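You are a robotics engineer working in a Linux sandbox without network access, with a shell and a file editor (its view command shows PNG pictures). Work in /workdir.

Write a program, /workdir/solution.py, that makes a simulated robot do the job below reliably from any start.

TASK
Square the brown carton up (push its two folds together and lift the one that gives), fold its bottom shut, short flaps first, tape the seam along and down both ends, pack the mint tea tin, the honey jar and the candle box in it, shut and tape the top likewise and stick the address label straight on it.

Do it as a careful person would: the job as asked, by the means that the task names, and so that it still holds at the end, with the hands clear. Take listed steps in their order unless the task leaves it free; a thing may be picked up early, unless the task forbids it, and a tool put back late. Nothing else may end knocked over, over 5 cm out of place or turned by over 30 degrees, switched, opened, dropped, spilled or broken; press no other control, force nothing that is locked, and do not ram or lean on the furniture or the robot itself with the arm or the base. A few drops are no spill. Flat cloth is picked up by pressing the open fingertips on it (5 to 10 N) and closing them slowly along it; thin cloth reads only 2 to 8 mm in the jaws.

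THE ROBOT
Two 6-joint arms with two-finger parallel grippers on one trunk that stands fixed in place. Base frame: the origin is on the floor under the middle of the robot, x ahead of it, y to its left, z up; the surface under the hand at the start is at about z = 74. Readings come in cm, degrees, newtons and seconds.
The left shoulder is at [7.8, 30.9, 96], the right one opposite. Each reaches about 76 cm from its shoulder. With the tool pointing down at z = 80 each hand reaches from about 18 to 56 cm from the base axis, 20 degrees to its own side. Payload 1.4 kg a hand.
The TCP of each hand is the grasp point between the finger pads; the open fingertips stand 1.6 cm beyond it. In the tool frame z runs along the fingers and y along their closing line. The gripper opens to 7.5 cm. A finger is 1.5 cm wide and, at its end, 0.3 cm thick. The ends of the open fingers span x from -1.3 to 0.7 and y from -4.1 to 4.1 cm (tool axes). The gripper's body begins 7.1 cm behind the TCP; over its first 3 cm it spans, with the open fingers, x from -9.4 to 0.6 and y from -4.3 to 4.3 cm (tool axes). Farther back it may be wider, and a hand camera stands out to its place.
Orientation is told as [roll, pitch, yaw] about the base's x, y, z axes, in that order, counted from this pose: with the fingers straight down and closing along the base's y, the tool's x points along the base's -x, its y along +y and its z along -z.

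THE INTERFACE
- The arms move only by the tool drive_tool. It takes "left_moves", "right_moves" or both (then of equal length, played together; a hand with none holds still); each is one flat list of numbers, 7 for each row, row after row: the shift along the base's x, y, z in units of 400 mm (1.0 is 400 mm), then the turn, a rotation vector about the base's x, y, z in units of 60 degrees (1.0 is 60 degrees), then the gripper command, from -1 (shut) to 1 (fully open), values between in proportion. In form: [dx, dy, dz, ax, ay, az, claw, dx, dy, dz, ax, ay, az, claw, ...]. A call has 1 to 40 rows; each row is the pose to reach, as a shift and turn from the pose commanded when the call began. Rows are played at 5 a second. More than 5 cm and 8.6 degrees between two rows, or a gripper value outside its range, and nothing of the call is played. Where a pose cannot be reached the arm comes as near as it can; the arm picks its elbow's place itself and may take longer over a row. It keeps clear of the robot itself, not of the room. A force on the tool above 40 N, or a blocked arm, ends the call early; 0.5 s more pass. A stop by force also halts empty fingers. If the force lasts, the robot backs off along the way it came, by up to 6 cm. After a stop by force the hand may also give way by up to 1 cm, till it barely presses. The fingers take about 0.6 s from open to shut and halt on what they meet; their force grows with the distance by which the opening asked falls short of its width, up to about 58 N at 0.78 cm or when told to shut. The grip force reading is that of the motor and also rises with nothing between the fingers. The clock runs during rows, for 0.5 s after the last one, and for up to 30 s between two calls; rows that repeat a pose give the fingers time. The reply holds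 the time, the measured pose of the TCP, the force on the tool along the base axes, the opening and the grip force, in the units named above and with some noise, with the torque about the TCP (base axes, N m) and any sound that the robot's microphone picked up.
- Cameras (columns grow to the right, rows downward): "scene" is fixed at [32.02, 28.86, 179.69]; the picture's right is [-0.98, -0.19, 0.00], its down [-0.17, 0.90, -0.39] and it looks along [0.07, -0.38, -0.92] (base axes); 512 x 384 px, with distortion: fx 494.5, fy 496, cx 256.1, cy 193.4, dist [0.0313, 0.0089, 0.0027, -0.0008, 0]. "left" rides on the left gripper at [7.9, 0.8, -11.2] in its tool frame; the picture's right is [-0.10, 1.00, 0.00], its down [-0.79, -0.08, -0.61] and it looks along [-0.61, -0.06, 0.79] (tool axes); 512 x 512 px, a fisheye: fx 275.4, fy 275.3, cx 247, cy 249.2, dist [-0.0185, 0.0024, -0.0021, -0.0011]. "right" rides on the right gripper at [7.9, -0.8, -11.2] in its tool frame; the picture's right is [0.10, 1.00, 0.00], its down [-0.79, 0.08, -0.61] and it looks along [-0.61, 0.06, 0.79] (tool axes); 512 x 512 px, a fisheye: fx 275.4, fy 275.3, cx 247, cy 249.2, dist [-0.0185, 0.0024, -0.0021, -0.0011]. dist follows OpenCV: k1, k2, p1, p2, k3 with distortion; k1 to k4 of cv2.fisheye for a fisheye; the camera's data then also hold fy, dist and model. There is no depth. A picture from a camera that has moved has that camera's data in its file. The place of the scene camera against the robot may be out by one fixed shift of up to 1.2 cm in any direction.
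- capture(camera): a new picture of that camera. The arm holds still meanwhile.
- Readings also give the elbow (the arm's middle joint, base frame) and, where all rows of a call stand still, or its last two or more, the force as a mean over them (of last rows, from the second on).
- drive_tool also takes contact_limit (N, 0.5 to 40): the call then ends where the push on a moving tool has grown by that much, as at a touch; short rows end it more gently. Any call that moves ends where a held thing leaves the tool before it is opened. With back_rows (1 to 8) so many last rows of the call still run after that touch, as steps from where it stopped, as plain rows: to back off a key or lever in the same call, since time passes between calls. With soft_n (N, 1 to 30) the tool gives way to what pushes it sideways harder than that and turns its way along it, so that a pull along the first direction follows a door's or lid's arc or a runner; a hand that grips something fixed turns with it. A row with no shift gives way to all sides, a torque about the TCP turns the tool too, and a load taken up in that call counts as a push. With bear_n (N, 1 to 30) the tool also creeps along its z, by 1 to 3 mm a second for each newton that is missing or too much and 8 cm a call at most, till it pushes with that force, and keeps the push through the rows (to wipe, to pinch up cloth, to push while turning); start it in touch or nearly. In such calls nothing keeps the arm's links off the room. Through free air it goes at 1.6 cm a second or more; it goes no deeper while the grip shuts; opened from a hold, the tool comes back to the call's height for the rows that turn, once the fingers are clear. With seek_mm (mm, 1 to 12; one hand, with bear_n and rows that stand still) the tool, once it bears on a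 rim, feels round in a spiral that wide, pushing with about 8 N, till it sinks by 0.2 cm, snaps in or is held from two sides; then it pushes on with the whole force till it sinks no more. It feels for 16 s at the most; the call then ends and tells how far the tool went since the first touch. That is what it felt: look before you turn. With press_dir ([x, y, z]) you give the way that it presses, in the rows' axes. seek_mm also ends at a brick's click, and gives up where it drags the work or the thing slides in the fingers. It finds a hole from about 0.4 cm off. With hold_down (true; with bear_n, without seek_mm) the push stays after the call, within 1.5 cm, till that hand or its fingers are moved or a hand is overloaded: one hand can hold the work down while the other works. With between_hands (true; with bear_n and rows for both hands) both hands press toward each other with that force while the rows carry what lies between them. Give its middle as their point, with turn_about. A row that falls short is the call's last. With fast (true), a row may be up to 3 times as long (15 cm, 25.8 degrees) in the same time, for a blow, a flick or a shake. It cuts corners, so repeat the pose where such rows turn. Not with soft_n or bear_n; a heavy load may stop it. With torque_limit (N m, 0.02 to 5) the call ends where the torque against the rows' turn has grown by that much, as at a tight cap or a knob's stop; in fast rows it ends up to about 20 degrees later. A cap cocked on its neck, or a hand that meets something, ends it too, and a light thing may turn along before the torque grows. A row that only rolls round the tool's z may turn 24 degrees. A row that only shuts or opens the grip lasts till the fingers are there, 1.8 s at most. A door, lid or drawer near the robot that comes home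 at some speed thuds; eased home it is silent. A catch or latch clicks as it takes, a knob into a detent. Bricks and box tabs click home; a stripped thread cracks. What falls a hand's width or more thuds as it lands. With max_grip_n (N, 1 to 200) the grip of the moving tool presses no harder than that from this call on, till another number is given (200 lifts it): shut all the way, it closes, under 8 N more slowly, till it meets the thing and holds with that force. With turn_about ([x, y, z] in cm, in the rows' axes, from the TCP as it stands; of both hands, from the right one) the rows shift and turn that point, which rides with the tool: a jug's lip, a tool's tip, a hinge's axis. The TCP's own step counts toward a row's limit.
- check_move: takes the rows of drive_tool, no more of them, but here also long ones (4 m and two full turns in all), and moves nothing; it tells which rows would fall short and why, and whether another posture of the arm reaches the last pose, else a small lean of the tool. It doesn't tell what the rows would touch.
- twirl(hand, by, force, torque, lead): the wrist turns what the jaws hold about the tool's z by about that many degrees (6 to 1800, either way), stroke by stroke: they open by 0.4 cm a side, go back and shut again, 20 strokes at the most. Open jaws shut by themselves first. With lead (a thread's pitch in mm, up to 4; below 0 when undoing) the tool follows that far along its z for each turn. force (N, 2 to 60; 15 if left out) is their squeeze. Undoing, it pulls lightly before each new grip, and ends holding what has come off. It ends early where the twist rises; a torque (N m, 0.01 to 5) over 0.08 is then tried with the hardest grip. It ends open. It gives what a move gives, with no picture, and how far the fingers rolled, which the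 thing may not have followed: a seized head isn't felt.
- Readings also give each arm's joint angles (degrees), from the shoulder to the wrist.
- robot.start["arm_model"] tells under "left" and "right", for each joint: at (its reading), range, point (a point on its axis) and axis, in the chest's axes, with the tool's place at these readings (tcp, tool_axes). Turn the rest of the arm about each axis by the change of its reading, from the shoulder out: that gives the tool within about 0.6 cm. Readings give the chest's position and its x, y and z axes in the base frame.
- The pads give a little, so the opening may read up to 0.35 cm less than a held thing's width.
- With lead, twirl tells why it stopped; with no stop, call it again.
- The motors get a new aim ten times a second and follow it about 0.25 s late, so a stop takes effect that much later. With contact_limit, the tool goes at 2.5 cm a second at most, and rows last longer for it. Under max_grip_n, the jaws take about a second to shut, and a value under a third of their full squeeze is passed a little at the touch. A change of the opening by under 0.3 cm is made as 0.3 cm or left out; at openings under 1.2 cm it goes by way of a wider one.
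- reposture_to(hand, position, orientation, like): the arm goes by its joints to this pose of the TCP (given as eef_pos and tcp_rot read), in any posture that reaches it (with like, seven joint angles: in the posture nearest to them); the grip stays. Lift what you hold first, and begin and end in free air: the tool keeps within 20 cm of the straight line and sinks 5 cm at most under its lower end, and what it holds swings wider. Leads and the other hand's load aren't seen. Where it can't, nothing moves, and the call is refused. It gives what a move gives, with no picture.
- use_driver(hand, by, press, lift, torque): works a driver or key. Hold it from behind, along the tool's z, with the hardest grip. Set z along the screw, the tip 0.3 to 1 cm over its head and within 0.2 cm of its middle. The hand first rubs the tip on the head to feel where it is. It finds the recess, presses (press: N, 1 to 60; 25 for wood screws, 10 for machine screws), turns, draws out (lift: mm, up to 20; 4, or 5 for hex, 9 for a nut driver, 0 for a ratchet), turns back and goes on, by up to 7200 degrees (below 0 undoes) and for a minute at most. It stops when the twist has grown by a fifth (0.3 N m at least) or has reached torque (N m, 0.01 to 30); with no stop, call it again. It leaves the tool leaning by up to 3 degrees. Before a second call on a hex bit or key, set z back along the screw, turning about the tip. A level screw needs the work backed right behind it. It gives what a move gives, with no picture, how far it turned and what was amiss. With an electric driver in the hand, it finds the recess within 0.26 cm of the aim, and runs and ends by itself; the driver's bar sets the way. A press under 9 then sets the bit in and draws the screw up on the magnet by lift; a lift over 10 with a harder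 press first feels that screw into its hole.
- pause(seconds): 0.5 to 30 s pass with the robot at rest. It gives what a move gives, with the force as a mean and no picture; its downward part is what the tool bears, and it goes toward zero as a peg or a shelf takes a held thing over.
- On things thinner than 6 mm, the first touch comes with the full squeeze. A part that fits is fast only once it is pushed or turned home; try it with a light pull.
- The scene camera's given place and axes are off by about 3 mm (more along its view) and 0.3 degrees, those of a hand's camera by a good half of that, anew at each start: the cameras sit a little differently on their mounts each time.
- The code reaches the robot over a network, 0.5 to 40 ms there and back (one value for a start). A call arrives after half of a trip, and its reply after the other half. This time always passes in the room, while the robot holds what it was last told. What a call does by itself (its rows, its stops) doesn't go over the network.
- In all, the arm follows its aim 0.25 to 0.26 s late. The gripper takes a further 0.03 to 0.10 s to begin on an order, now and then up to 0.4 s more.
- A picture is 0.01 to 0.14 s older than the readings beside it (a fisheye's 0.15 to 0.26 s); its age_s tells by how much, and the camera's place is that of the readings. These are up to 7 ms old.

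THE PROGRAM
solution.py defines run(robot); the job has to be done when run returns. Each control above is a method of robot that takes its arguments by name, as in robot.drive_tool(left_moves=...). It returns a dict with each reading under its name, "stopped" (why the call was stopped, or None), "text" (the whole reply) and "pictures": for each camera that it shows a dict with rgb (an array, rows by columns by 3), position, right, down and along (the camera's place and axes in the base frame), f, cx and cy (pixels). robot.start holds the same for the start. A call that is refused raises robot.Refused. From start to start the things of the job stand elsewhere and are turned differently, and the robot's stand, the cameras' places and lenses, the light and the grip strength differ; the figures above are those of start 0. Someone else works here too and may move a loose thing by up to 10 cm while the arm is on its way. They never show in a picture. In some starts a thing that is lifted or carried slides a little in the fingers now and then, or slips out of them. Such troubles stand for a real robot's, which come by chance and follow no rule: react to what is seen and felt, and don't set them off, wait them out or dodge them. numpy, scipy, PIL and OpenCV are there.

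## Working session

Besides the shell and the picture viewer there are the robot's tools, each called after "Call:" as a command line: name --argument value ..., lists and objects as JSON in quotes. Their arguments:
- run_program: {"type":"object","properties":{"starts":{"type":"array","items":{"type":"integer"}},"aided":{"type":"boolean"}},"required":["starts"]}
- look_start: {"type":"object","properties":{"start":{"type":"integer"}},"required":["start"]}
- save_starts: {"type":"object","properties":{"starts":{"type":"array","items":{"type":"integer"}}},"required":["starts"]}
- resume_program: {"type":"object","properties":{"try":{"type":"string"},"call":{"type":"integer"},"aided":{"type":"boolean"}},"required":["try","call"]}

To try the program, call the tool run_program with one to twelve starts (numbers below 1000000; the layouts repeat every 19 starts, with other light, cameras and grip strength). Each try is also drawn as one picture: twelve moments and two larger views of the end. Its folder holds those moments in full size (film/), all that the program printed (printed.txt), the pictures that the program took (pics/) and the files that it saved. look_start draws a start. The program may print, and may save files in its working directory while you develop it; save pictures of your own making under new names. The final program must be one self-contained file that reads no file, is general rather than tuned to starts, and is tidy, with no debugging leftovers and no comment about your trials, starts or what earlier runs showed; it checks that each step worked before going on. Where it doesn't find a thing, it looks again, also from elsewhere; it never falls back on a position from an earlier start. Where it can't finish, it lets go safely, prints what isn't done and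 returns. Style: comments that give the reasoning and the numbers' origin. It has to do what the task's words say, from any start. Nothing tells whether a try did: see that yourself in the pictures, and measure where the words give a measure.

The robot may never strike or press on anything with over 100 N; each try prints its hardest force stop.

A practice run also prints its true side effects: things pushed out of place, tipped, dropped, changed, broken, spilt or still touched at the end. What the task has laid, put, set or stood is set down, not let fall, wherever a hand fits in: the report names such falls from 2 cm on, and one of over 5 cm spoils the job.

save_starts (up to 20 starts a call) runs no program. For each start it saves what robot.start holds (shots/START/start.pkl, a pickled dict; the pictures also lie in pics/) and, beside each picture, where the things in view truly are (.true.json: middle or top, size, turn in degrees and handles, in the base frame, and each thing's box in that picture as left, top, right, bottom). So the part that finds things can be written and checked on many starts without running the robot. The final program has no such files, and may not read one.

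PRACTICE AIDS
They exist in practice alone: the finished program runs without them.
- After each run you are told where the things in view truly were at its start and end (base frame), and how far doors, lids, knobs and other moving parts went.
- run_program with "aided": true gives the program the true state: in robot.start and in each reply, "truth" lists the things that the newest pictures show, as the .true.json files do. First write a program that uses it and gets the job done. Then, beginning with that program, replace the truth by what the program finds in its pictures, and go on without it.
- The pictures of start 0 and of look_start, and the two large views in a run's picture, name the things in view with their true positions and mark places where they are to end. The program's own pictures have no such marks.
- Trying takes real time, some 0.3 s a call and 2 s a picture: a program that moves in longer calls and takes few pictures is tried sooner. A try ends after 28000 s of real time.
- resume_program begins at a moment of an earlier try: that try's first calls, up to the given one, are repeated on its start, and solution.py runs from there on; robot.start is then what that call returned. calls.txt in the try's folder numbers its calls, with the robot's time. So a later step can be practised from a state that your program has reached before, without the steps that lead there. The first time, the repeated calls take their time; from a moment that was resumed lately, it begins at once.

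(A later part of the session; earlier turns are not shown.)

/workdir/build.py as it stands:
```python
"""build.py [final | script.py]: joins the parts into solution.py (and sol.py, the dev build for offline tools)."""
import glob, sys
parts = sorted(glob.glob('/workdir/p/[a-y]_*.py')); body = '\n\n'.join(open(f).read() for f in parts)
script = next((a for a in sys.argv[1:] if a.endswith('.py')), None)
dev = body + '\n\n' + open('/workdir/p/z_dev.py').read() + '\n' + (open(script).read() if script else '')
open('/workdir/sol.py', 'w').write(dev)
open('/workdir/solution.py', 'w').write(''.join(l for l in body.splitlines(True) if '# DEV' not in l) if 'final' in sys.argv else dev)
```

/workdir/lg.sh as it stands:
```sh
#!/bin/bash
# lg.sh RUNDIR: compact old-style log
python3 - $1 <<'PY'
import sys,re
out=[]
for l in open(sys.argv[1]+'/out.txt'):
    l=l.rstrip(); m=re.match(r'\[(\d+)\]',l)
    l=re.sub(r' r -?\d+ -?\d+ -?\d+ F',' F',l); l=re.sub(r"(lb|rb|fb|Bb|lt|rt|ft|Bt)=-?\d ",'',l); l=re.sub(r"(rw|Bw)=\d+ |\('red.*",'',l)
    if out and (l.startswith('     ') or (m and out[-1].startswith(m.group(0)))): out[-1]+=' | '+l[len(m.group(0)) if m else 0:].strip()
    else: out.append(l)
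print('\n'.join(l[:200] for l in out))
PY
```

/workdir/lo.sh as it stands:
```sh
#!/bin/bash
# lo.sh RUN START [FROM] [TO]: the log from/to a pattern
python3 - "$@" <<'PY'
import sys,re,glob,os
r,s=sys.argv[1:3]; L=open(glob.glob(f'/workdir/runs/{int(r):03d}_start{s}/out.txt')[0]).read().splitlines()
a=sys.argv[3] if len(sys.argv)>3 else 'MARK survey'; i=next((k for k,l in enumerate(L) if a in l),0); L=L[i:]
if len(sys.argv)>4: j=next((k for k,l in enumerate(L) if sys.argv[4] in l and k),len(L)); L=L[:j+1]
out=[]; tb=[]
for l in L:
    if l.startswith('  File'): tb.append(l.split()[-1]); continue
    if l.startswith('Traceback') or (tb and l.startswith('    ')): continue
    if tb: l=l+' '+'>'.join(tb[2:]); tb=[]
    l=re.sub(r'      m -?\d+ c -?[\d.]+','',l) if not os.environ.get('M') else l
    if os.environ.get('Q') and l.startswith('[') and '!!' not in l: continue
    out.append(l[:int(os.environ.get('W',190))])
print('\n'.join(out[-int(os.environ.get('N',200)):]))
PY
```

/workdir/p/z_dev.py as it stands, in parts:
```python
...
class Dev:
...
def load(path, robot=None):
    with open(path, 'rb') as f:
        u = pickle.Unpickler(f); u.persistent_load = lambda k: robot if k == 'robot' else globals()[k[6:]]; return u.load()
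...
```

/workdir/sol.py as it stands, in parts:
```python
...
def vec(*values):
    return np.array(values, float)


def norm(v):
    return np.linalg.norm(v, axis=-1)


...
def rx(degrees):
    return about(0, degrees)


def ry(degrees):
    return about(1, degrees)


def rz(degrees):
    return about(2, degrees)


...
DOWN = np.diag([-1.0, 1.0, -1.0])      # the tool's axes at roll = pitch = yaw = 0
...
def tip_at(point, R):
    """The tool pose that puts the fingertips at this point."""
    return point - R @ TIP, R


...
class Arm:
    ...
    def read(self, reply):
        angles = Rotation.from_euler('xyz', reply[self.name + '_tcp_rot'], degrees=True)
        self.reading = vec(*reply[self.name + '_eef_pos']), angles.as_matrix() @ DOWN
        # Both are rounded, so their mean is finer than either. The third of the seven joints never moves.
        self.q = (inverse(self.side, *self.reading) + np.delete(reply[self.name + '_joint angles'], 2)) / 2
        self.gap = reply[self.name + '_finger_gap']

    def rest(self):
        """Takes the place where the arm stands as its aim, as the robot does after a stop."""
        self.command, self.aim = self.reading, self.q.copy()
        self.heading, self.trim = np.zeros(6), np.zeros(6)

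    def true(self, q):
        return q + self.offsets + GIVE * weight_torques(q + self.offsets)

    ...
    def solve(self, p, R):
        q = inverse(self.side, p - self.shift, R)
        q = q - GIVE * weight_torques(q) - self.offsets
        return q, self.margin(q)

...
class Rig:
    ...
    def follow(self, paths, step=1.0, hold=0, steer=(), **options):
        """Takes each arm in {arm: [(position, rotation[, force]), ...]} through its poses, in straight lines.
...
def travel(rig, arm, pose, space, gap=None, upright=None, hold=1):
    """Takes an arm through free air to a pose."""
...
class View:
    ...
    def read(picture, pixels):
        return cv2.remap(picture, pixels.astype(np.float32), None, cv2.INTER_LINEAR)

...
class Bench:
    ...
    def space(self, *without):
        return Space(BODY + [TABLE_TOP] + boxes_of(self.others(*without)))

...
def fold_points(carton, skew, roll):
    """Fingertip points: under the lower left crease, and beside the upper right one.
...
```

```bash
cd /workdir; ./lo.sh 81 18 "MARK aside" "MARK square"; for r in 052 053 054 055 056; do echo == $r; ./lg.sh runs/${r}_start18 | cut -c1-170 | grep "th=" | head -3; done
```

```text
MARK aside call 96 cpu 14 clock None
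  tips right cost 40 [[-0.27, 0.19, -0.94], [-0.18, 0.19, -0.96]]
  tips left cost 17 [[0.18, -0.16, -0.97], [0.05, -0.65, -0.75]]
  tips right cost 8 [[-0.27, 0.19, -0.94], [-0.18, 0.19, -0.96]]
  tips left cost 17 [[0.18, -0.16, -0.97], [0.05, -0.65, -0.75]]
[97] r 42.8 -35.3 80.3 e 0.0 0.2 -0.1 F -6 2 0 | th=2
[98] l 39.6 4.6 80.1 e -0.7 0.2 -0.6 F -2 1 1 | th=2
  LOOK carton 40.9 -15.5 -85.3 skew 4 moved -0.3 -0.2 0.2 score 0.46 err 0.1 -0.2 0.1 -0.3
[102] r 42.4 -34.5 74.4 e -0.1 -0.0 -0.1 F 5 -2 -2 | l 39.3 3.4 74.2 e 0.0 -0.0 0.1 F -4 3 2 | th=2 40.7 -8.1 74.2 y-85 t0
[103] r 42.4 -34.5 74.3 e -0.0 0.7 -0.1 F 2 -4 0 | l 39.3 3.4 74.1 e 0.2 -0.6 0.2 F -4 8 3 | th=2 40.8 -8.3 74.2 y-86 t0
[104] r 42.7 -41.0 74.3 e -0.4 1.2 0.0 F 0 -3 -2 | l 39.8 -3.1 74.1 e 0.7 0.0 0.2 F -4 8 3 | th=2 41.5 -14.2 74.2 y-88 t0
[105] r 42.7 -41.0 74.3 e -0.3 1.5 0.0 F 0 -12 -3 | l 39.8 -3.1 74.1 e 0.7 -0.3 0.3 F -8 18 4 | th=2 41.5 -14.2 74.2 y-88 t0
[106] l 39.8 -3.1 74.1 e 0.8 -0.4 0.3 F -6 19 4 | r 42.7 -41.0 74.6 e -0.7 1.5 -0.0 F 1 -15 -2 | th=3 41.5 -14.3 74.2 y-88 t0
[107] l 39.8 -3.1 74.1 e 0.9 -0.6 0.4 F -6 23 4 | r 42.7 -41.0 74.9 e -0.8 1.6 0.3 F 1 -18 -1 | th=6 41.5 -14.4 74.2 y-89 t0
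[108] l 39.8 -3.1 74.1 e 1.0 -0.7 0.4 F -5 25 4 | r 42.7 -41.0 75.2 e -1.0 1.8 1.0 F 2 -21 0 | th=10 41.5 -14.4 74.2 y-89 t0
[109] l 39.8 -3.1 74.1 e 1.0 -0.8 0.5 F -5 27 4 | r 42.7 -41.0 75.5 e -1.2 1.9 1.0 F 3 -21 -0 | th=11 41.5 -14.5 74.2 y-90 t0
[110] l 39.8 -3.1 74.1 e 1.1 -0.9 0.5 F -6 28 4 | r 42.7 -41.0 75.8 e -1.6 2.1 1.5 F 1 -25 2 | th=14 41.5 -14.6 74.2 y-90 t0
[111] l 39.8 -3.1 74.1 e 1.2 -1.0 0.5 F -5 27 3 | r 42.7 -41.0 76.1 e -2.0 2.2 1.9 F 1 -22 4 | th=17 41.4 -14.6 74.2 y-91 t0
[112] r 42.5 -39.4 79.3 e -2.1 1.2 1.3 F -1 -12 2 | l 39.8 -3.1 74.1 e 1.3 -0.6 0.3 F -4 13 2 | th=28 41.4 -14.6 74.2 y-92 t0
[113] r 42.4 -37.1 82.6 e -1.1 0.5 0.7 F 4 -9 2 | l 39.8 -3.1 74.1 e 1.3 -0.4 0.2 F -4 9 1 | th=40 41.7 -14.7 74.2 y-90 t0
[114] r 42.2 -34.1 85.1 e -0.8 -0.1 0.6 F 5 -5 2 | l 39.8 -3.1 74.1 e 1.3 -0.3 0.2 F -3 6 1 | th=54 41.8 -14.7 74.2 y-90 t0
[115] r 41.9 -30.5 86.9 e -0.6 -0.6 0.7 F 6 -5 2 | l 39.8 -3.1 74.1 e 1.3 -0.2 0.2 F -4 5 2 | th=68 41.8 -14.7 74.2 y-90 t0
[116] r 41.9 -30.5 86.9 e -0.4 -0.0 0.4 F 3 -2 -0 | l 40.9 -17.1 94.7 e -0.1 -0.0 -0.0 F -5 7 -0 | th=135 41.0 -19.9 85.7 y-107 t76
[117] r 41.9 -30.5 86.9 e -0.4 -0.0 0.4 F 4 -2 0 | l 40.9 -17.1 94.7 e -0.1 -0.0 -0.0 F -6 7 -0 | th=135 41.0 -19.9 85.7 y-107 t76
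[118] r 41.5 -25.3 87.6 e 0.0 0.1 -0.1 F 5 -1 0 | l 39.8 -3.1 74.1 e 0.2 -0.2 0.1 F -4 2 2 | th=60 41.8 -11.6 81.7 y-89 t44
[119] r 41.8 -29.3 88.6 e 0.1 0.1 -0.2 F -6 1 -1 | th=61 41.9 -9.9 79.1 y-90 t27
[120] l 39.7 -1.6 83.1 e 0.4 0.0 0.1 F -1 0 -3 | th=62 41.9 -10.4 79.8 y-90 t31
[121] l 42.8 -0.4 99.0 e -0.0 0.0 -0.1 F 6 -1 1 | th=68 41.6 -8.1 74.2 y-91 t0
[123] r 35.3 -18.9 102.8 e 0.0 -0.1 -0.1 F 3 -0 3 | th=68
  LOOK carton 41.0 -10.9 -91.1 skew 69 moved 0.3 3.5 -5.4 score 0.55 err 0.0 -0.1 0.1 -0.1
MARK square call 125 cpu 17 clock None
== 052
[174]  l 31.3 -2.4 84.7 e -0.0 0.1 0.0 F -2 2 3 | r 48.7 -25.6 84.6 e -0.1 -0.0 -0.3 F 6 -4 -2 | lb=99 rb=95 fb=90 Bb=90 th=88 [34.3, -18.5, 86.4] -50.0 90
[175]  l 32.1 -3.4 84.7 e -0.1 0.4 -0.4 F -2 3 2 | r 47.9 -24.7 84.6 e 0.2 -0.3 -0.3 F 5 -6 -1 | lb=99 rb=95 fb=90 Bb=90 th=88 [34.0, -18.0, 86.4] -50.0 90
[176]  l 32.3 -3.6 84.7 e -0.3 0.6 -0.8 F -6 6 4 | r 47.7 -24.4 84.6 e 0.2 -0.4 -0.4 F 7 -6 -2 | lb=99 rb=95 fb=90 Bb=90 th=88 [33.9, -18.0, 86.4] -51.0 90
== 053
[179]  l 31.7 -2.8 84.7 e -0.0 0.1 -0.4 F 2 -2 -4 | r 48.4 -25.2 84.6 e -0.1 -0.1 -0.1 F -5 4 1 | rb=95 lb=99 fb=90 Bb=90 th=88 [33.8, -17.9, 86.4] -53.0 90
[180]  l 32.3 -3.6 84.7 e -0.3 0.7 -0.8 F -3 4 2 | r 47.7 -24.4 84.6 e 0.3 -0.5 -0.3 F 7 -7 -1 | lb=99 rb=95 fb=90 Bb=90 th=88 [33.7, -17.8, 86.4] -53.0 90
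[181]  l 32.3 -3.6 84.7 e -0.1 0.7 -0.9 F -6 7 3 | r 47.7 -24.4 84.6 e 0.2 -0.4 -0.4 F 7 -8 -2 | lb=99 rb=95 fb=90 Bb=90 th=88 [33.7, -17.8, 86.4] -53.0 90
== 054
[179]  l 30.8 -1.1 84.7 e -0.0 0.2 -0.4 F 2 -2 -4 | r 48.2 -25.9 84.6 e -0.0 0.0 0.0 F -6 4 2 | rb=95 lb=99 fb=90 Bb=90 th=88 [33.7, -17.8, 86.4] -53.0 90
[180]  l 30.8 -1.1 84.7 e 0.0 0.2 -0.2 F 2 -1 -4 | r 48.2 -25.9 84.6 e -0.0 -0.0 0.0 F -2 0 2 | rb=95 lb=99 fb=90 Bb=90 th=88 [33.7, -17.8, 86.4] -53.0 90
== 055
[179]  l 35.2 -2.2 84.7 e 0.8 0.2 0.4 F -3 6 -5 | r 41.9 -27.6 84.6 e -0.9 0.4 -0.3 F 4 -8 -2 | lb=99 rb=95 fb=90 Bb=90 th=88 [32.4, -15.8, 86.4] -76.0 90
[180]  l 34.8 -1.0 84.7 e 0.1 0.2 -0.1 F 2 -2 -3 | r 42.3 -28.8 84.6 e 0.0 0.0 -0.1 F -2 2 3 | lb=99 rb=95 fb=90 Bb=90 th=88 [32.4, -16.0, 86.4] -75.0 90
[181]  l 34.8 -1.0 84.7 e 0.1 0.2 -0.1 F 1 -2 -4 | r 42.3 -28.8 84.6 e -0.1 0.1 -0.0 F -3 3 2 | lb=99 rb=95 fb=90 Bb=90 th=88 [32.4, -16.0, 86.4] -75.0 90
== 056
[177]  l 27.9 -4.8 84.5 e -0.1 -0.1 -0.4 F 1 -3 -4 | r 44.8 -28.1 85.2 e -0.0 -0.0 -0.2 F -4 4 2 | lb=99 rb=95 fb=90 Bb=90 th=88 [34.0, -18.2, 86.4] -51.0 90
[178]  l 27.9 -4.9 84.5 e -0.1 -0.1 -0.2 F -0 2 -1 | r 44.8 -28.2 85.2 e -0.0 0.1 -0.1 F -4 3 2 | lb=99 rb=95 fb=90 Bb=90 th=88 [34.0, -18.2, 86.4] -51.0 90
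[179]  l 29.0 -6.3 84.5 e -0.6 0.8 -1.4 F -4 4 3 | r 43.6 -26.8 85.2 e 0.4 -0.6 -0.1 F 5 -6 -2 | lb=99 rb=95 fb=90 Bb=90 th=88 [33.6, -17.8, 86.4] -52.0 90
```

```bash
cd /workdir; python3 - <<'E'
import json
for t in json.load(open('/workdir/shots/18/pics/000_scene.true.json')) if True else []:
    print(t) if 'wall' in str(t)[:60] or 'carton' in str(t)[:30] and 'top' not in str(t)[:50] else None
E
cat > x1.py <<'E'
def dev_main(robot):
    bench, n, Dev.truth = load('/workdir/runs/081_start5/state_aside.pkl', robot); Dev.n = n; rig = bench.rig; L, Rr = rig.arms
    carton = bench.carton; yaw = carton.yaw; U = rz(yaw) @ X
    pl, pr = fold_points(carton, carton.skew, 0)
    def pose(arm, lean, up=0., out=0., F=0., down=0., along=0):
        Rs = [rz(yaw) @ rx(along) @ ry(-lean * arm.side) @ rz(90 + f) @ DOWN for f in (0, 180)]
        pt = (pl if arm is L else pr) + Z * up - U * arm.side * out
        R = max(Rs, key=lambda R: arm.solve(*tip_at(pt, R))[1])
        return *tip_at(pt, R), U * arm.side * F - Z * down
    travel(rig, Rr, pose(Rr, 12, 6, 1)[:2], bench.space(), gap=0); travel(rig, L, pose(L, 28, 6, 1)[:2], bench.space(), gap=0)
    def go(ll, rl, up, F, lup=0., down=3, **k):
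        rig.follow({L: [pose(L, ll, lup, F=F, down=down)], Rr: [pose(Rr, rl, up, F=F)]}, **k)
        T = Dev.fresh; th = T['left wall']['now'] if 'left wall' in T else 180 - T['back wall']['now']
        lean = lambda a: math.degrees(math.asin(a.pose[1][:, 2] @ U * a.side))
        print(f'>> ll {ll} ({lean(L):.0f}) rl {rl} ({lean(Rr):.0f}) up {up} F {F} ({norm(vec(*Dev.reply["left_force"])):.0f} {norm(vec(*Dev.reply["right_force"])):.0f}) Fz {Dev.reply["left_force"][2]:.0f} th {th:.1f} tilt {T.get("brown carton", {}).get("tilt")}')
    def grab(ll, rl):
        rig.follow({L: [pose(L, ll, 1.5, 1), pose(L, ll, 0.3, 1), pose(L, ll, 0.1)], Rr: [pose(Rr, rl, 1.5, 1), pose(Rr, rl, 0.3, 1), pose(Rr, rl, 0.1)]})
        rig.follow({L: [pose(L, ll, F=F, down=min(3, F / 3)) for F in range(2, 24, 3)], Rr: [pose(Rr, rl, F=F) for F in range(2, 24, 3)]})
    def drop(ll, rl):
        rig.follow({L: [pose(L, ll, F=F, down=min(3, F / 3)) for F in range(24, -1, -3)] + [pose(L, ll, 1.5, 1)], Rr: [pose(Rr, rl, F=F) for F in range(24, -1, -3)] + [pose(Rr, rl, 1.5, 1)]})
    grab(28, 12); go(28, 12, 2, 24)
    for rl in range(15, 37, 3): go(28, rl, 2, 24)
    for rl in range(30, 11, -6): go(28, rl, 2, 24)
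    for ll in range(31, 47, 3): go(ll, 12, 2, 24)
    for ll in range(40, 15, -4): go(ll, 12, 2, 24)
    drop(16, 12)
    for ll, rl in ((40, 12), (40, 24), (34, 12)):
        grab(ll, rl); go(ll, rl, 2, 24); go(ll, rl, 2, 28); drop(ll, rl)
E
python3 build.py x1.py
```

```text
(no output)
```

Call:
resume_program --try "081_start5" --call 96 --aided true

```text
start 5: the program ran to its end; ended at 172 s after 7 calls; force stops 0; side effects: parcel is still touched; parcel left is still touched; parcel right is still touched; picture: runs/082_start5/film.png
truly, at the start (base frame, cm): brown carton middle [43.8, -11.3, 74.2], turned -76.0 degrees; mint tea tin middle [36.4, 19.0, 78.0], turned 79.0 degrees; brown carton inside top [39.8, -12.3, 81.8], turned -76.0 degrees; honey jar middle [37.8, 26.3, 77.8], turned 79.0 degrees; candle box middle [39.2, 33.6, 77.1], turned 169.0 degrees; address label middle [54.4, 15.8, 81.5], turned -74.0 degrees; brown carton left bottom flap middle [35.0, -9.9, 74.8], turned to 0.0 degrees (shut 90.0, open 0.0); brown carton front bottom flap middle [35.5, -13.4, 74.2], turned to 0.0 degrees (shut 90.0, open 0.0); brown carton left wall middle [43.0, -7.9, 74.8], turned to 2.0 degrees (shut 90.0, open 0.0); brown carton left top flap middle [51.0, -6.0, 74.8], turned to 0.0 degrees (shut 90.0, open 0.0); brown carton back bottom flap middle [39.0, -27.9, 75.1], turned to 0.0 degrees (shut 90.0, open 0.0); brown carton front top flap middle [52.2, -9.3, 74.2], turned to 0.0 degrees (shut 90.0, open 0.0); brown carton back wall middle [47.4, -25.9, 75.1], turned to 178.0 degrees (shut 90.0, open 0.0); gift tray middle [37.8, 26.3, 74.7], turned 79.0 degrees; brown carton back top flap middle [55.8, -23.8,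 75.1], turned to 0.0 degrees (shut 90.0, open 0.0); label feeder middle [56.9, 16.5, 77.7], turned -74.0 degrees
truly, at the end (base frame, cm): brown carton middle [44.0, -10.9, 74.6], turned -74.0 degrees; mint tea tin middle [36.4, 19.0, 78.0], turned 79.0 degrees; brown carton inside top [39.9, -11.7, 82.2], turned -74.0 degrees; honey jar middle [37.8, 26.3, 77.8], turned 79.0 degrees; candle box middle [39.2, 33.6, 77.1], turned 169.0 degrees; address label middle [54.4, 15.8, 81.5], turned -74.0 degrees; brown carton right wall middle [49.0, -28.7, 75.5], turned to 2.0 degrees (shut 90.0, open 0.0); brown carton left wall middle [43.0, -7.5, 75.1], turned to 2.0 degrees (shut 90.0, open 0.0); brown carton right bottom flap middle [41.1, -30.9, 75.5], turned to -0.0 degrees (shut 90.0, open 0.0); brown carton left bottom flap middle [35.1, -9.7, 75.1], turned to 0.0 degrees (shut 90.0, open 0.0); brown carton back wall middle [48.0, -25.3, 76.0], turned to 178.0 degrees (shut 90.0, open 0.0); brown carton left top flap middle [51.0, -5.2, 75.1], turned to 0.0 degrees (shut 90.0, open 0.0); brown carton back bottom flap middle [39.7, -27.6, 76.0], turned to 0.0 degrees (shut 90.0, open 0.0); brown carton front bottom flap middle [35.7, -13.2, 74.6], turned to 0.0 degrees (shut 90.0, open 0.0); brown carton front top flap middle [52.3, -8.5, 74.6], turned to 0.0 degrees (shut 90.0, open 0.0); brown carton back top flap middle [56.4, -22.9, 76.0], turned to 0.0 degrees (shut 90.0, open 0.0)
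truly, parts that move: brown carton left bottom flap turns from 90 (shut) to 0 (open) degrees: 0 at the start, 0 to 0 on the way, 0 at the end; brown carton front bottom flap turns from 90 (shut) to 0 (open) degrees: 0 at the start, 0 to 0 on the way, 0 at the end; brown carton left wall turns from 90 (shut) to 0 (open) degrees: 2 at the start, 2 to 2 on the way, 2 at the end; brown carton left top flap turns from 90 (shut) to 0 (open) degrees: 0 at the start, 0 to 0 on the way, 0 at the end; brown carton back bottom flap turns from 90 (shut) to 0 (open) degrees: 0 at the start, 0 to 0 on the way, 0 at the end; brown carton front top flap turns from 90 (shut) to 0 (open) degrees: 0 at the start, 0 to 0 on the way, 0 at the end; brown carton back wall turns from 90 (shut) to 0 (open) degrees: 178 at the start, 178 to 178 on the way, 178 at the end; brown carton back top flap turns from 90 (shut) to 0 (open) degrees: 0 at the start, 0 to 0 on the way, 0 at the end
EXC
wall 18 cpu 1
```

```bash
cd /workdir; R=$(ls -d runs/* | tail -1); echo $R; grep -v '^\[' $R/out.txt | cut -c1-200; grep '!!' $R/out.txt | cut -c1-300
```

```text
runs/082_start5
>> ll 28 (29) rl 12 (14) up 2 F 24 (26 21) Fz 5 th 2.0 tilt 4
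>> ll 28 (29) rl 15 (15) up 2 F 24 (26 18) Fz 5 th 2.0 tilt 3
>> ll 28 (29) rl 18 (17) up 2 F 24 (24 16) Fz 4 th 2.0 tilt 2
Traceback (most recent call last):
  File "solution.py", line 2033, in run
    try: dev_main(Spy(robot))
         ~~~~~~~~^^^^^^^^^^^^
  File "solution.py", line 2059, in dev_main
    for rl in range(15, 37, 3): go(28, rl, 2, 24)
                                ~~^^^^^^^^^^^^^^^
  File "solution.py", line 2049, in go
    rig.follow({L: [pose(L, ll, lup, F=F, down=down)], Rr: [pose(Rr, rl, up, F=F)]}, **k)
    ~~~~~~~~~~^^^^^^^^^^^^^^^^^^^^^^^^^^^^^^^^^^^^^^^^^^^^^^^^^^^^^^^^^^^^^^^^^^^^^^^^^^^
  File "solution.py", line 383, in follow
    raise Trouble(f'the {arm.name} arm cannot reach {p.round()}')
<run_path>.Trouble: the right arm cannot reach [ 50. -37.  78.]
```

```bash
cd /workdir; sed -i 's/081_start5/081_start12/' x1.py; python3 build.py x1.py
```

```text
(no output)
```

Call:
resume_program --try "081_start12" --call 97 --aided true

```text
start 12: the program ran to its end; ended at 221 s after 46 calls; force stops 0; side effects: none; picture: runs/083_start12/film.png
truly, at the start (base frame, cm): brown carton middle [35.8, -4.8, 74.2], turned -92.0 degrees; mint tea tin middle [32.3, 28.3, 78.0], turned -75.0 degrees; brown carton inside top [31.6, -4.6, 81.8], turned -92.0 degrees; honey jar middle [34.3, 21.2, 77.8], turned -75.0 degrees; candle box middle [36.2, 14.1, 77.1], turned 15.0 degrees; address label middle [49.5, 25.7, 81.5], turned -84.0 degrees; gift tray middle [34.3, 21.2, 74.7], turned -75.0 degrees; brown carton front bottom flap middle [27.1, -4.4, 74.2], turned to 0.0 degrees (shut 90.0, open 0.0); brown carton left bottom flap middle [27.7, -1.0, 74.8], turned to 0.0 degrees (shut 90.0, open 0.0);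 brown carton back bottom flap middle [26.6, -19.4, 75.1], turned to 0.0 degrees (shut 90.0, open 0.0); brown carton left wall middle [35.9, -1.3, 74.8], turned to 2.0 degrees (shut 90.0, open 0.0); label feeder middle [52.1, 26.0, 77.7], turned -84.0 degrees; brown carton back wall middle [35.2, -19.8, 75.1], turned to 178.0 degrees (shut 90.0, open 0.0); brown carton left top flap middle [44.1, -1.6, 74.8], turned to 0.0 degrees (shut 90.0, open 0.0); brown carton front top flap middle [44.4, -5.1, 74.2], turned to 0.0 degrees (shut 90.0, open 0.0); brown carton back top flap middle [43.8, -20.1, 75.1], turned to 0.0 degrees (shut 90.0, open 0.0)
truly, at the end (base frame, cm): brown carton middle [34.9, 1.5, 74.2], turned -93.0 degrees; mint tea tin middle [37.4, 31.8, 78.0], turned -92.0 degrees; brown carton inside top [30.7, 1.7, 81.8], turned -93.0 degrees; honey jar middle [37.1, 24.4, 77.8], turned -92.0 degrees; candle box middle [37.0, 17.5, 77.1], turned -2.0 degrees; address label middle [49.5, 25.7, 81.5], turned -84.0 degrees; brown carton left wall middle [35.1, 5.0, 74.8], turned to 2.0 degrees (shut 90.0, open 0.0); brown carton left top flap middle [43.3, 4.6, 74.8], turned to 0.1 degrees (shut 90.0, open 0.0); brown carton left bottom flap middle [26.9, 5.4, 74.8], turned to 0.1 degrees (shut 90.0, open 0.0); brown carton front top flap middle [43.6, 1.1, 74.2], turned to 0.0 degrees (shut 90.0, open 0.0); brown carton front bottom flap middle [26.3, 1.9, 74.2], turned to 0.0 degrees (shut 90.0, open 0.0); brown carton right wall middle [34.1, -17.0, 74.4], turned to 2.0 degrees (shut 90.0, open 0.0); gift tray middle [37.2, 24.4, 74.7], turned -93.0 degrees; brown carton right top flap middle [42.3, -17.4, 74.4], turned to 0.2 degrees (shut 90.0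, open 0.0); brown carton right bottom flap middle [25.9, -16.6, 74.4], turned to 0.1 degrees (shut 90.0, open 0.0); brown carton back wall middle [34.3, -13.5, 75.1], turned to 178.0 degrees (shut 90.0, open 0.0)
truly, parts that move: brown carton front bottom flap turns from 90 (shut) to 0 (open) degrees: 0 at the start, 0 to 0 on the way, 0 at the end; brown carton left bottom flap turns from 90 (shut) to 0 (open) degrees: 0 at the start, 0 to 0.1 on the way, 0.1 at the end; brown carton back bottom flap turns from 90 (shut) to 0 (open) degrees: 0 at the start, 0 to 0.2 on the way, 0.2 at the end; brown carton left wall turns from 90 (shut) to 0 (open) degrees: 2 at the start, 2 to 2 on the way, 2 at the end; brown carton back wall turns from 90 (shut) to 0 (open) degrees: 178 at the start, 178 to 178 on the way, 178 at the end; brown carton left top flap turns from 90 (shut) to 0 (open) degrees: 0 at the start, 0 to 0.1 on the way, 0.1 at the end; brown carton front top flap turns from 90 (shut) to 0 (open) degrees: 0 at the start, 0 to 0 on the way, 0 at the end; brown carton back top flap turns from 90 (shut) to 0 (open) degrees: 0 at the start, 0 to 0.2 on the way, 0.2 at the end
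wall 70 cpu 1
```

```bash
cd /workdir; R=$(ls -d runs/* | tail -1); echo $R; grep -v '^\[' $R/out.txt | grep -v '^  ' | cut -c1-200; grep '!!' $R/out.txt | cut -c1-300
```

```text
runs/083_start12
>> ll 28 (45) rl 12 (30) up 2 F 24 (4 5) Fz 1 th 2.0 tilt 5
>> ll 28 (45) rl 15 (33) up 2 F 24 (5 4) Fz 2 th 2.0 tilt 6
>> ll 28 (45) rl 18 (39) up 2 F 24 (5 4) Fz 1 th 2.0 tilt 0
>> ll 28 (45) rl 21 (42) up 2 F 24 (4 4) Fz 1 th 2.0 tilt 0
>> ll 28 (45) rl 24 (45) up 2 F 24 (4 5) Fz 1 th 2.0 tilt 0
>> ll 28 (45) rl 27 (48) up 2 F 24 (5 4) Fz 1 th 2.0 tilt 0
>> ll 28 (45) rl 30 (50) up 2 F 24 (5 4) Fz 2 th 2.0 tilt 0
>> ll 28 (45) rl 33 (53) up 2 F 24 (4 5) Fz 3 th 2.0 tilt 0
>> ll 28 (45) rl 36 (55) up 2 F 24 (4 4) Fz 2 th 2.0 tilt 0
>> ll 28 (45) rl 30 (52) up 2 F 24 (4 5) Fz 1 th 2.0 tilt 0
>> ll 28 (45) rl 24 (46) up 2 F 24 (5 5) Fz 1 th 2.0 tilt 0
>> ll 28 (45) rl 18 (41) up 2 F 24 (4 5) Fz 2 th 2.0 tilt 0
>> ll 28 (45) rl 12 (35) up 2 F 24 (4 4) Fz 1 th 2.0 tilt 0
>> ll 31 (48) rl 12 (34) up 2 F 24 (2 4) Fz 1 th 2.0 tilt 0
>> ll 34 (50) rl 12 (34) up 2 F 24 (3 5) Fz 3 th 2.0 tilt 0
>> ll 37 (52) rl 12 (34) up 2 F 24 (3 4) Fz 3 th 2.0 tilt 0
>> ll 40 (54) rl 12 (34) up 2 F 24 (3 5) Fz 2 th 2.0 tilt 0
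>> ll 43 (55) rl 12 (34) up 2 F 24 (2 4) Fz 2 th 2.0 tilt 0
>> ll 46 (57) rl 12 (34) up 2 F 24 (3 5) Fz 3 th 2.0 tilt 0
>> ll 40 (55) rl 12 (34) up 2 F 24 (3 4) Fz -3 th 2.0 tilt 0
>> ll 36 (52) rl 12 (34) up 2 F 24 (3 5) Fz -3 th 2.0 tilt 0
>> ll 32 (50) rl 12 (34) up 2 F 24 (3 5) Fz -3 th 2.0 tilt 0
>> ll 28 (47) rl 12 (34) up 2 F 24 (3 5) Fz -2 th 2.0 tilt 0
>> ll 24 (45) rl 12 (34) up 2 F 24 (2 4) Fz -2 th 2.0 tilt 0
>> ll 20 (42) rl 12 (34) up 2 F 24 (4 5) Fz 1 th 2.0 tilt 0
>> ll 16 (40) rl 12 (34) up 2 F 24 (5 5) Fz 2 th 2.0 tilt 0
>> ll 40 (52) rl 12 (33) up 2 F 24 (5 2) Fz 2 th 2.0 tilt 0
>> ll 40 (54) rl 12 (36) up 2 F 28 (2 3) Fz 1 th 2.0 tilt 0
>> ll 40 (53) rl 24 (45) up 2 F 24 (4 3) Fz 3 th 2.0 tilt 0
>> ll 40 (55) rl 24 (48) up 2 F 28 (4 3) Fz 2 th 2.0 tilt 0
>> ll 34 (49) rl 12 (33) up 2 F 24 (4 4) Fz 2 th 2.0 tilt 0
>> ll 34 (51) rl 12 (36) up 2 F 28 (2 3) Fz 1 th 2.0 tilt 0
```

```bash
cd /workdir; head -8 runs/083_start12/out.txt | cut -c1-200
```

```text
[98] r 34.9 -31.5 80.2 e -0.3 0.1 -0.1 F -1 -1 1 | th=2 35.8 -4.8 74.2 y-92 t0
[99] l 36.6 8.4 80.1 e -0.2 0.1 -0.2 F 0 1 1 | th=2 35.8 -4.8 74.2 y-92 t0
[100] l 36.6 7.4 74.2 e 0.4 -0.4 0.7 F -3 2 4 | r 34.9 -30.5 74.3 e -0.0 -0.1 -0.1 F -0 -0 2 | th=2 35.8 -4.8 74.2 y-92 t0
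[101] l 36.6 7.4 74.1 e -0.4 -7.7 3.4 F -3 2 1 | r 34.9 -30.5 74.2 e -1.0 7.6 1.6 F -0 -3 1 | th=2 35.2 2.4 74.5 y-93 t2
[102] l 36.6 7.4 74.1 e -0.3 -8.2 3.8 F -4 2 1 | r 34.9 -30.5 76.2 e -1.3 7.9 1.9 F 0 -4 -3 | th=2 35.2 2.5 75.1 y-93 t5
>> ll 28 (45) rl 12 (30) up 2 F 24 (4 5) Fz 1 th 2.0 tilt 5
[103] l 36.6 7.4 74.1 e -0.3 -8.2 3.8 F -4 2 2 | r 34.9 -30.5 76.2 e -1.3 7.9 2.4 F -3 -1 2 | th=2 35.2 2.5 75.3 y-93 t6
>> ll 28 (45) rl 15 (33) up 2 F 24 (5 4) Fz 2 th 2.0 tilt 6
```

View /workdir/runs/083_start12/film.png

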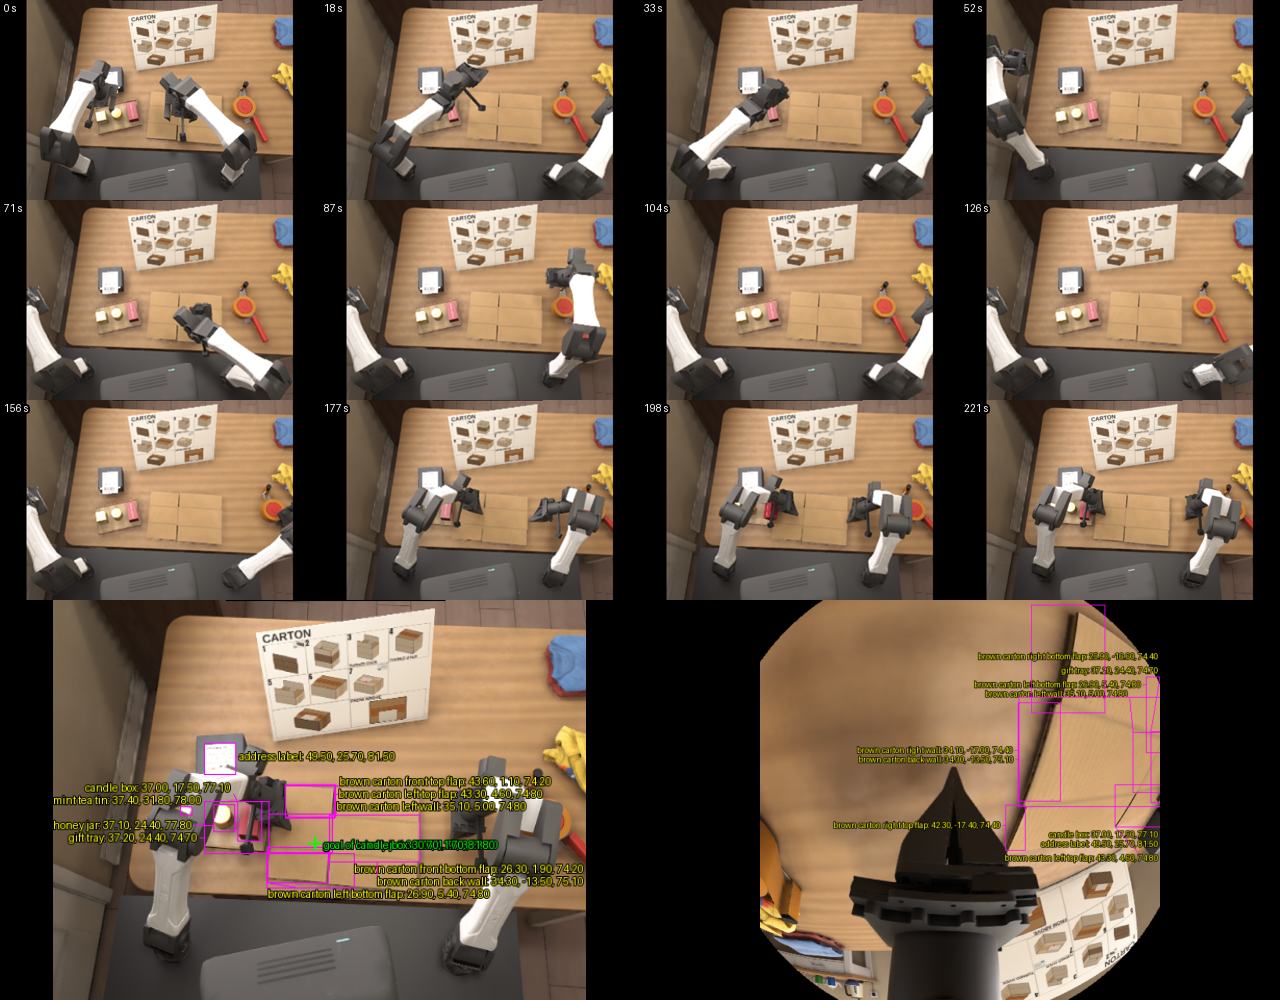

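```bash
cd /workdir; python3 - <<'E'
s=open('x1.py').read()
s=s.replace("carton = bench.carton; yaw = carton.yaw; U = rz(yaw) @ X","carton = replace(bench.flat, y=bench.flat.y); yaw = carton.yaw; U = rz(yaw) @ X")
s=s.replace("    travel(rig, Rr, pose(Rr, 12, 6, 1)[:2], bench.space(), gap=0); travel(rig, L, pose(L, 28, 6, 1)[:2], bench.space(), gap=0)\n","")
s=s.replace("    grab(28, 12); go(28, 12, 2, 24)","    for a in rig.arms: a.read(robot.start); a.rest(); a.grip = 0\n    grab(28, 12); go(28, 12, 2, 24)")
open('x1.py','w').write(s)
E
python3 build.py x1.py
```

```text
(no output)
```

Call:
resume_program --try "081_start12" --call 105 --aided true

```text
start 12: the program ran to its end; ended at 230 s after 44 calls; force stops 0; side effects: none; picture: runs/084_start12/film.png
truly, at the start (base frame, cm): brown carton middle [35.8, -4.8, 74.2], turned -92.0 degrees; mint tea tin middle [32.3, 28.3, 78.0], turned -75.0 degrees; brown carton inside top [31.6, -4.6, 81.8], turned -92.0 degrees; honey jar middle [34.3, 21.2, 77.8], turned -75.0 degrees; candle box middle [36.2, 14.1, 77.1], turned 15.0 degrees; address label middle [49.5, 25.7, 81.5], turned -84.0 degrees; gift tray middle [34.3, 21.2, 74.7], turned -75.0 degrees; brown carton front bottom flap middle [27.1, -4.4, 74.2], turned to 0.0 degrees (shut 90.0, open 0.0); brown carton left bottom flap middle [27.7, -1.0, 74.8], turned to 0.0 degrees (shut 90.0, open 0.0); brown carton back bottom flap middle [26.6, -19.4, 75.1], turned to 0.0 degrees (shut 90.0, open 0.0); brown carton left wall middle [35.9, -1.3, 74.8], turned to 2.0 degrees (shut 90.0, open 0.0); label feeder middle [52.1, 26.0, 77.7], turned -84.0 degrees; brown carton back wall middle [35.2, -19.8, 75.1], turned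 to 178.0 degrees (shut 90.0, open 0.0); brown carton left top flap middle [44.1, -1.6, 74.8], turned to 0.0 degrees (shut 90.0, open 0.0); brown carton front top flap middle [44.4, -5.1, 74.2], turned to 0.0 degrees (shut 90.0, open 0.0); brown carton back top flap middle [43.8, -20.1, 75.1], turned to 0.0 degrees (shut 90.0, open 0.0)
truly, at the end (base frame, cm): brown carton middle [37.2, -6.8, 74.2], turned -92.0 degrees; mint tea tin middle [32.3, 28.3, 78.0], turned -75.0 degrees; brown carton inside top [33.0, -6.7, 81.8], turned -92.0 degrees; honey jar middle [34.3, 21.2, 77.8], turned -75.0 degrees; candle box middle [36.2, 14.1, 77.1], turned 15.0 degrees; address label middle [49.5, 25.7, 81.5], turned -84.0 degrees; brown carton left wall middle [37.3, -3.3, 74.8], turned to 2.0 degrees (shut 90.0, open 0.0); brown carton left top flap middle [45.5, -3.5, 74.8], turned to 0.1 degrees (shut 90.0, open 0.0); brown carton left bottom flap middle [29.0, -3.0, 74.8], turned to 0.1 degrees (shut 90.0, open 0.0); brown carton front top flap middle [45.8, -7.1, 74.2], turned to 0.0 degrees (shut 90.0, open 0.0); brown carton front bottom flap middle [28.5, -6.5, 74.2], turned to 0.0 degrees (shut 90.0, open 0.0); brown carton right wall middle [36.6, -25.3, 74.4], turned to 2.0 degrees (shut 90.0, open 0.0); brown carton right top flap middle [44.8, -25.5, 74.4], turned to 0.0 degrees (shut 90.0, open 0.0); red tape gun middle [37.4, -58.2, 76.9], turned 37.0 degrees; brown carton right bottom flap middle [28.4, -25.0, 74.4], turned to 0.0 degrees (shut 90.0, open 0.0); brown carton back wall middle [36.7, -21.8, 75.1], turned to 178.0 degrees (shut 90.0, open 0.0)
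truly, parts that move: brown carton front bottom flap turns from 90 (shut) to 0 (open) degrees: 0 at the start, 0 to 0 on the way, 0 at the end; brown carton left bottom flap turns from 90 (shut) to 0 (open) degrees: 0 at the start, 0 to 0.1 on the way, 0.1 at the end; brown carton back bottom flap turns from 90 (shut) to 0 (open) degrees: 0 at the start, 0 to 0 on the way, 0 at the end; brown carton left wall turns from 90 (shut) to 0 (open) degrees: 2 at the start, 2 to 8.1 on the way, 2 at the end; brown carton back wall turns from 90 (shut) to 0 (open) degrees: 178 at the start, 171.8 to 178 on the way, 178 at the end; brown carton left top flap turns from 90 (shut) to 0 (open) degrees: 0 at the start, 0 to 0.1 on the way, 0.1 at the end; brown carton front top flap turns from 90 (shut) to 0 (open) degrees: 0 at the start, 0 to 0 on the way, 0 at the end; brown carton back top flap turns from 90 (shut) to 0 (open) degrees: 0 at the start, 0 to 0 on the way, 0 at the end
wall 83 cpu 1
```

```bash
cd /workdir; R=$(ls -d runs/* | tail -1); echo $R; head -3 $R/out.txt | cut -c1-200;  grep -v '^\[' $R/out.txt | grep -v '^  ' | cut -c1-200; grep '!!' $R/out.txt | cut -c1-300
```

```text
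runs/084_start12
[98] l 39.1 -1.1 74.2 e -0.4 -0.9 -0.2 F -5 9 5 | r 39.1 -39.1 74.3 e -0.0 0.3 -0.2 F 4 -6 -0 | th=2 38.5 -13.4 74.2 y-92 t0
[99] l 39.1 -1.1 74.1 e -0.8 -1.5 0.2 F -8 32 12 | r 39.1 -39.1 74.2 e -0.3 1.1 -0.2 F 1 -26 7 | th=2 38.5 -13.4 74.2 y-92 t0
[100] l 39.1 -1.1 74.1 e -0.7 -1.7 0.2 F -8 33 13 | r 39.1 -39.1 76.2 e 0.9 0.9 -0.7 F 0 -24 -2 | th=2 38.8 -13.5 74.6 y-90 t2
>> ll 28 (31) rl 12 (14) up 2 F 24 (36 24) Fz 13 th 2.0 tilt 2
>> ll 28 (31) rl 15 (15) up 2 F 24 (33 21) Fz 10 th 2.0 tilt 2
>> ll 28 (32) rl 18 (18) up 2 F 24 (33 20) Fz 11 th 2.0 tilt 2
>> ll 28 (32) rl 21 (21) up 2 F 24 (33 21) Fz 12 th 2.0 tilt 1
>> ll 28 (32) rl 24 (24) up 2 F 24 (34 19) Fz 11 th 2.0 tilt 1
>> ll 28 (32) rl 27 (27) up 2 F 24 (33 21) Fz 11 th 2.0 tilt 1
>> ll 28 (32) rl 30 (30) up 2 F 24 (32 21) Fz 10 th 2.0 tilt 1
>> ll 28 (32) rl 33 (33) up 2 F 24 (32 20) Fz 11 th 2.1 tilt 1
>> ll 28 (32) rl 36 (36) up 2 F 24 (33 20) Fz 11 th 2.1 tilt 1
>> ll 28 (32) rl 30 (33) up 2 F 24 (34 28) Fz 12 th 2.1 tilt 3
>> ll 28 (32) rl 24 (27) up 2 F 24 (34 28) Fz 11 th 2.1 tilt 3
>> ll 28 (32) rl 18 (21) up 2 F 24 (33 28) Fz 10 th 2.1 tilt 2
>> ll 28 (32) rl 12 (15) up 2 F 24 (33 28) Fz 10 th 2.1 tilt 2
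>> ll 31 (34) rl 12 (15) up 2 F 24 (25 27) Fz 7 th 7.7 tilt 0
>> ll 34 (37) rl 12 (15) up 2 F 24 (26 28) Fz 7 th 7.8 tilt 0
>> ll 37 (40) rl 12 (15) up 2 F 24 (27 28) Fz 7 th 7.8 tilt 0
>> ll 40 (43) rl 12 (15) up 2 F 24 (31 27) Fz 11 th 7.8 tilt 0
>> ll 43 (46) rl 12 (14) up 2 F 24 (31 28) Fz 10 th 8.0 tilt 0
>> ll 46 (50) rl 12 (14) up 2 F 24 (31 29) Fz 10 th 8.1 tilt 0
>> ll 40 (47) rl 12 (14) up 2 F 24 (30 27) Fz 2 th 8.1 tilt 0
>> ll 36 (43) rl 12 (14) up 2 F 24 (32 27) Fz 5 th 8.1 tilt 0
>> ll 32 (39) rl 12 (14) up 2 F 24 (33 26) Fz 6 th 8.1 tilt 0
>> ll 28 (35) rl 12 (14) up 2 F 24 (35 27) Fz 10 th 8.1 tilt 0
>> ll 24 (31) rl 12 (14) up 2 F 24 (34 27) Fz 9 th 8.1 tilt 0
>> ll 20 (26) rl 12 (14) up 2 F 24 (34 27) Fz 9 th 8.1 tilt 0
>> ll 16 (22) rl 12 (14) up 2 F 24 (35 26) Fz 8 th 8.1 tilt 0
>> ll 40 (58) rl 12 (38) up 2 F 24 (5 1) Fz 2 th 2.0 tilt 0
>> ll 40 (61) rl 12 (42) up 2 F 28 (7 2) Fz 3 th 2.0 tilt 0
>> ll 40 (58) rl 24 (51) up 2 F 24 (6 2) Fz 2 th 2.0 tilt 0
>> ll 40 (61) rl 24 (54) up 2 F 28 (5 2) Fz 2 th 2.0 tilt 0
>> ll 34 (55) rl 12 (38) up 2 F 24 (5 3) Fz 2 th 2.0 tilt 0
>> ll 34 (57) rl 12 (41) up 2 F 28 (4 4) Fz 1 th 2.0 tilt 0
```

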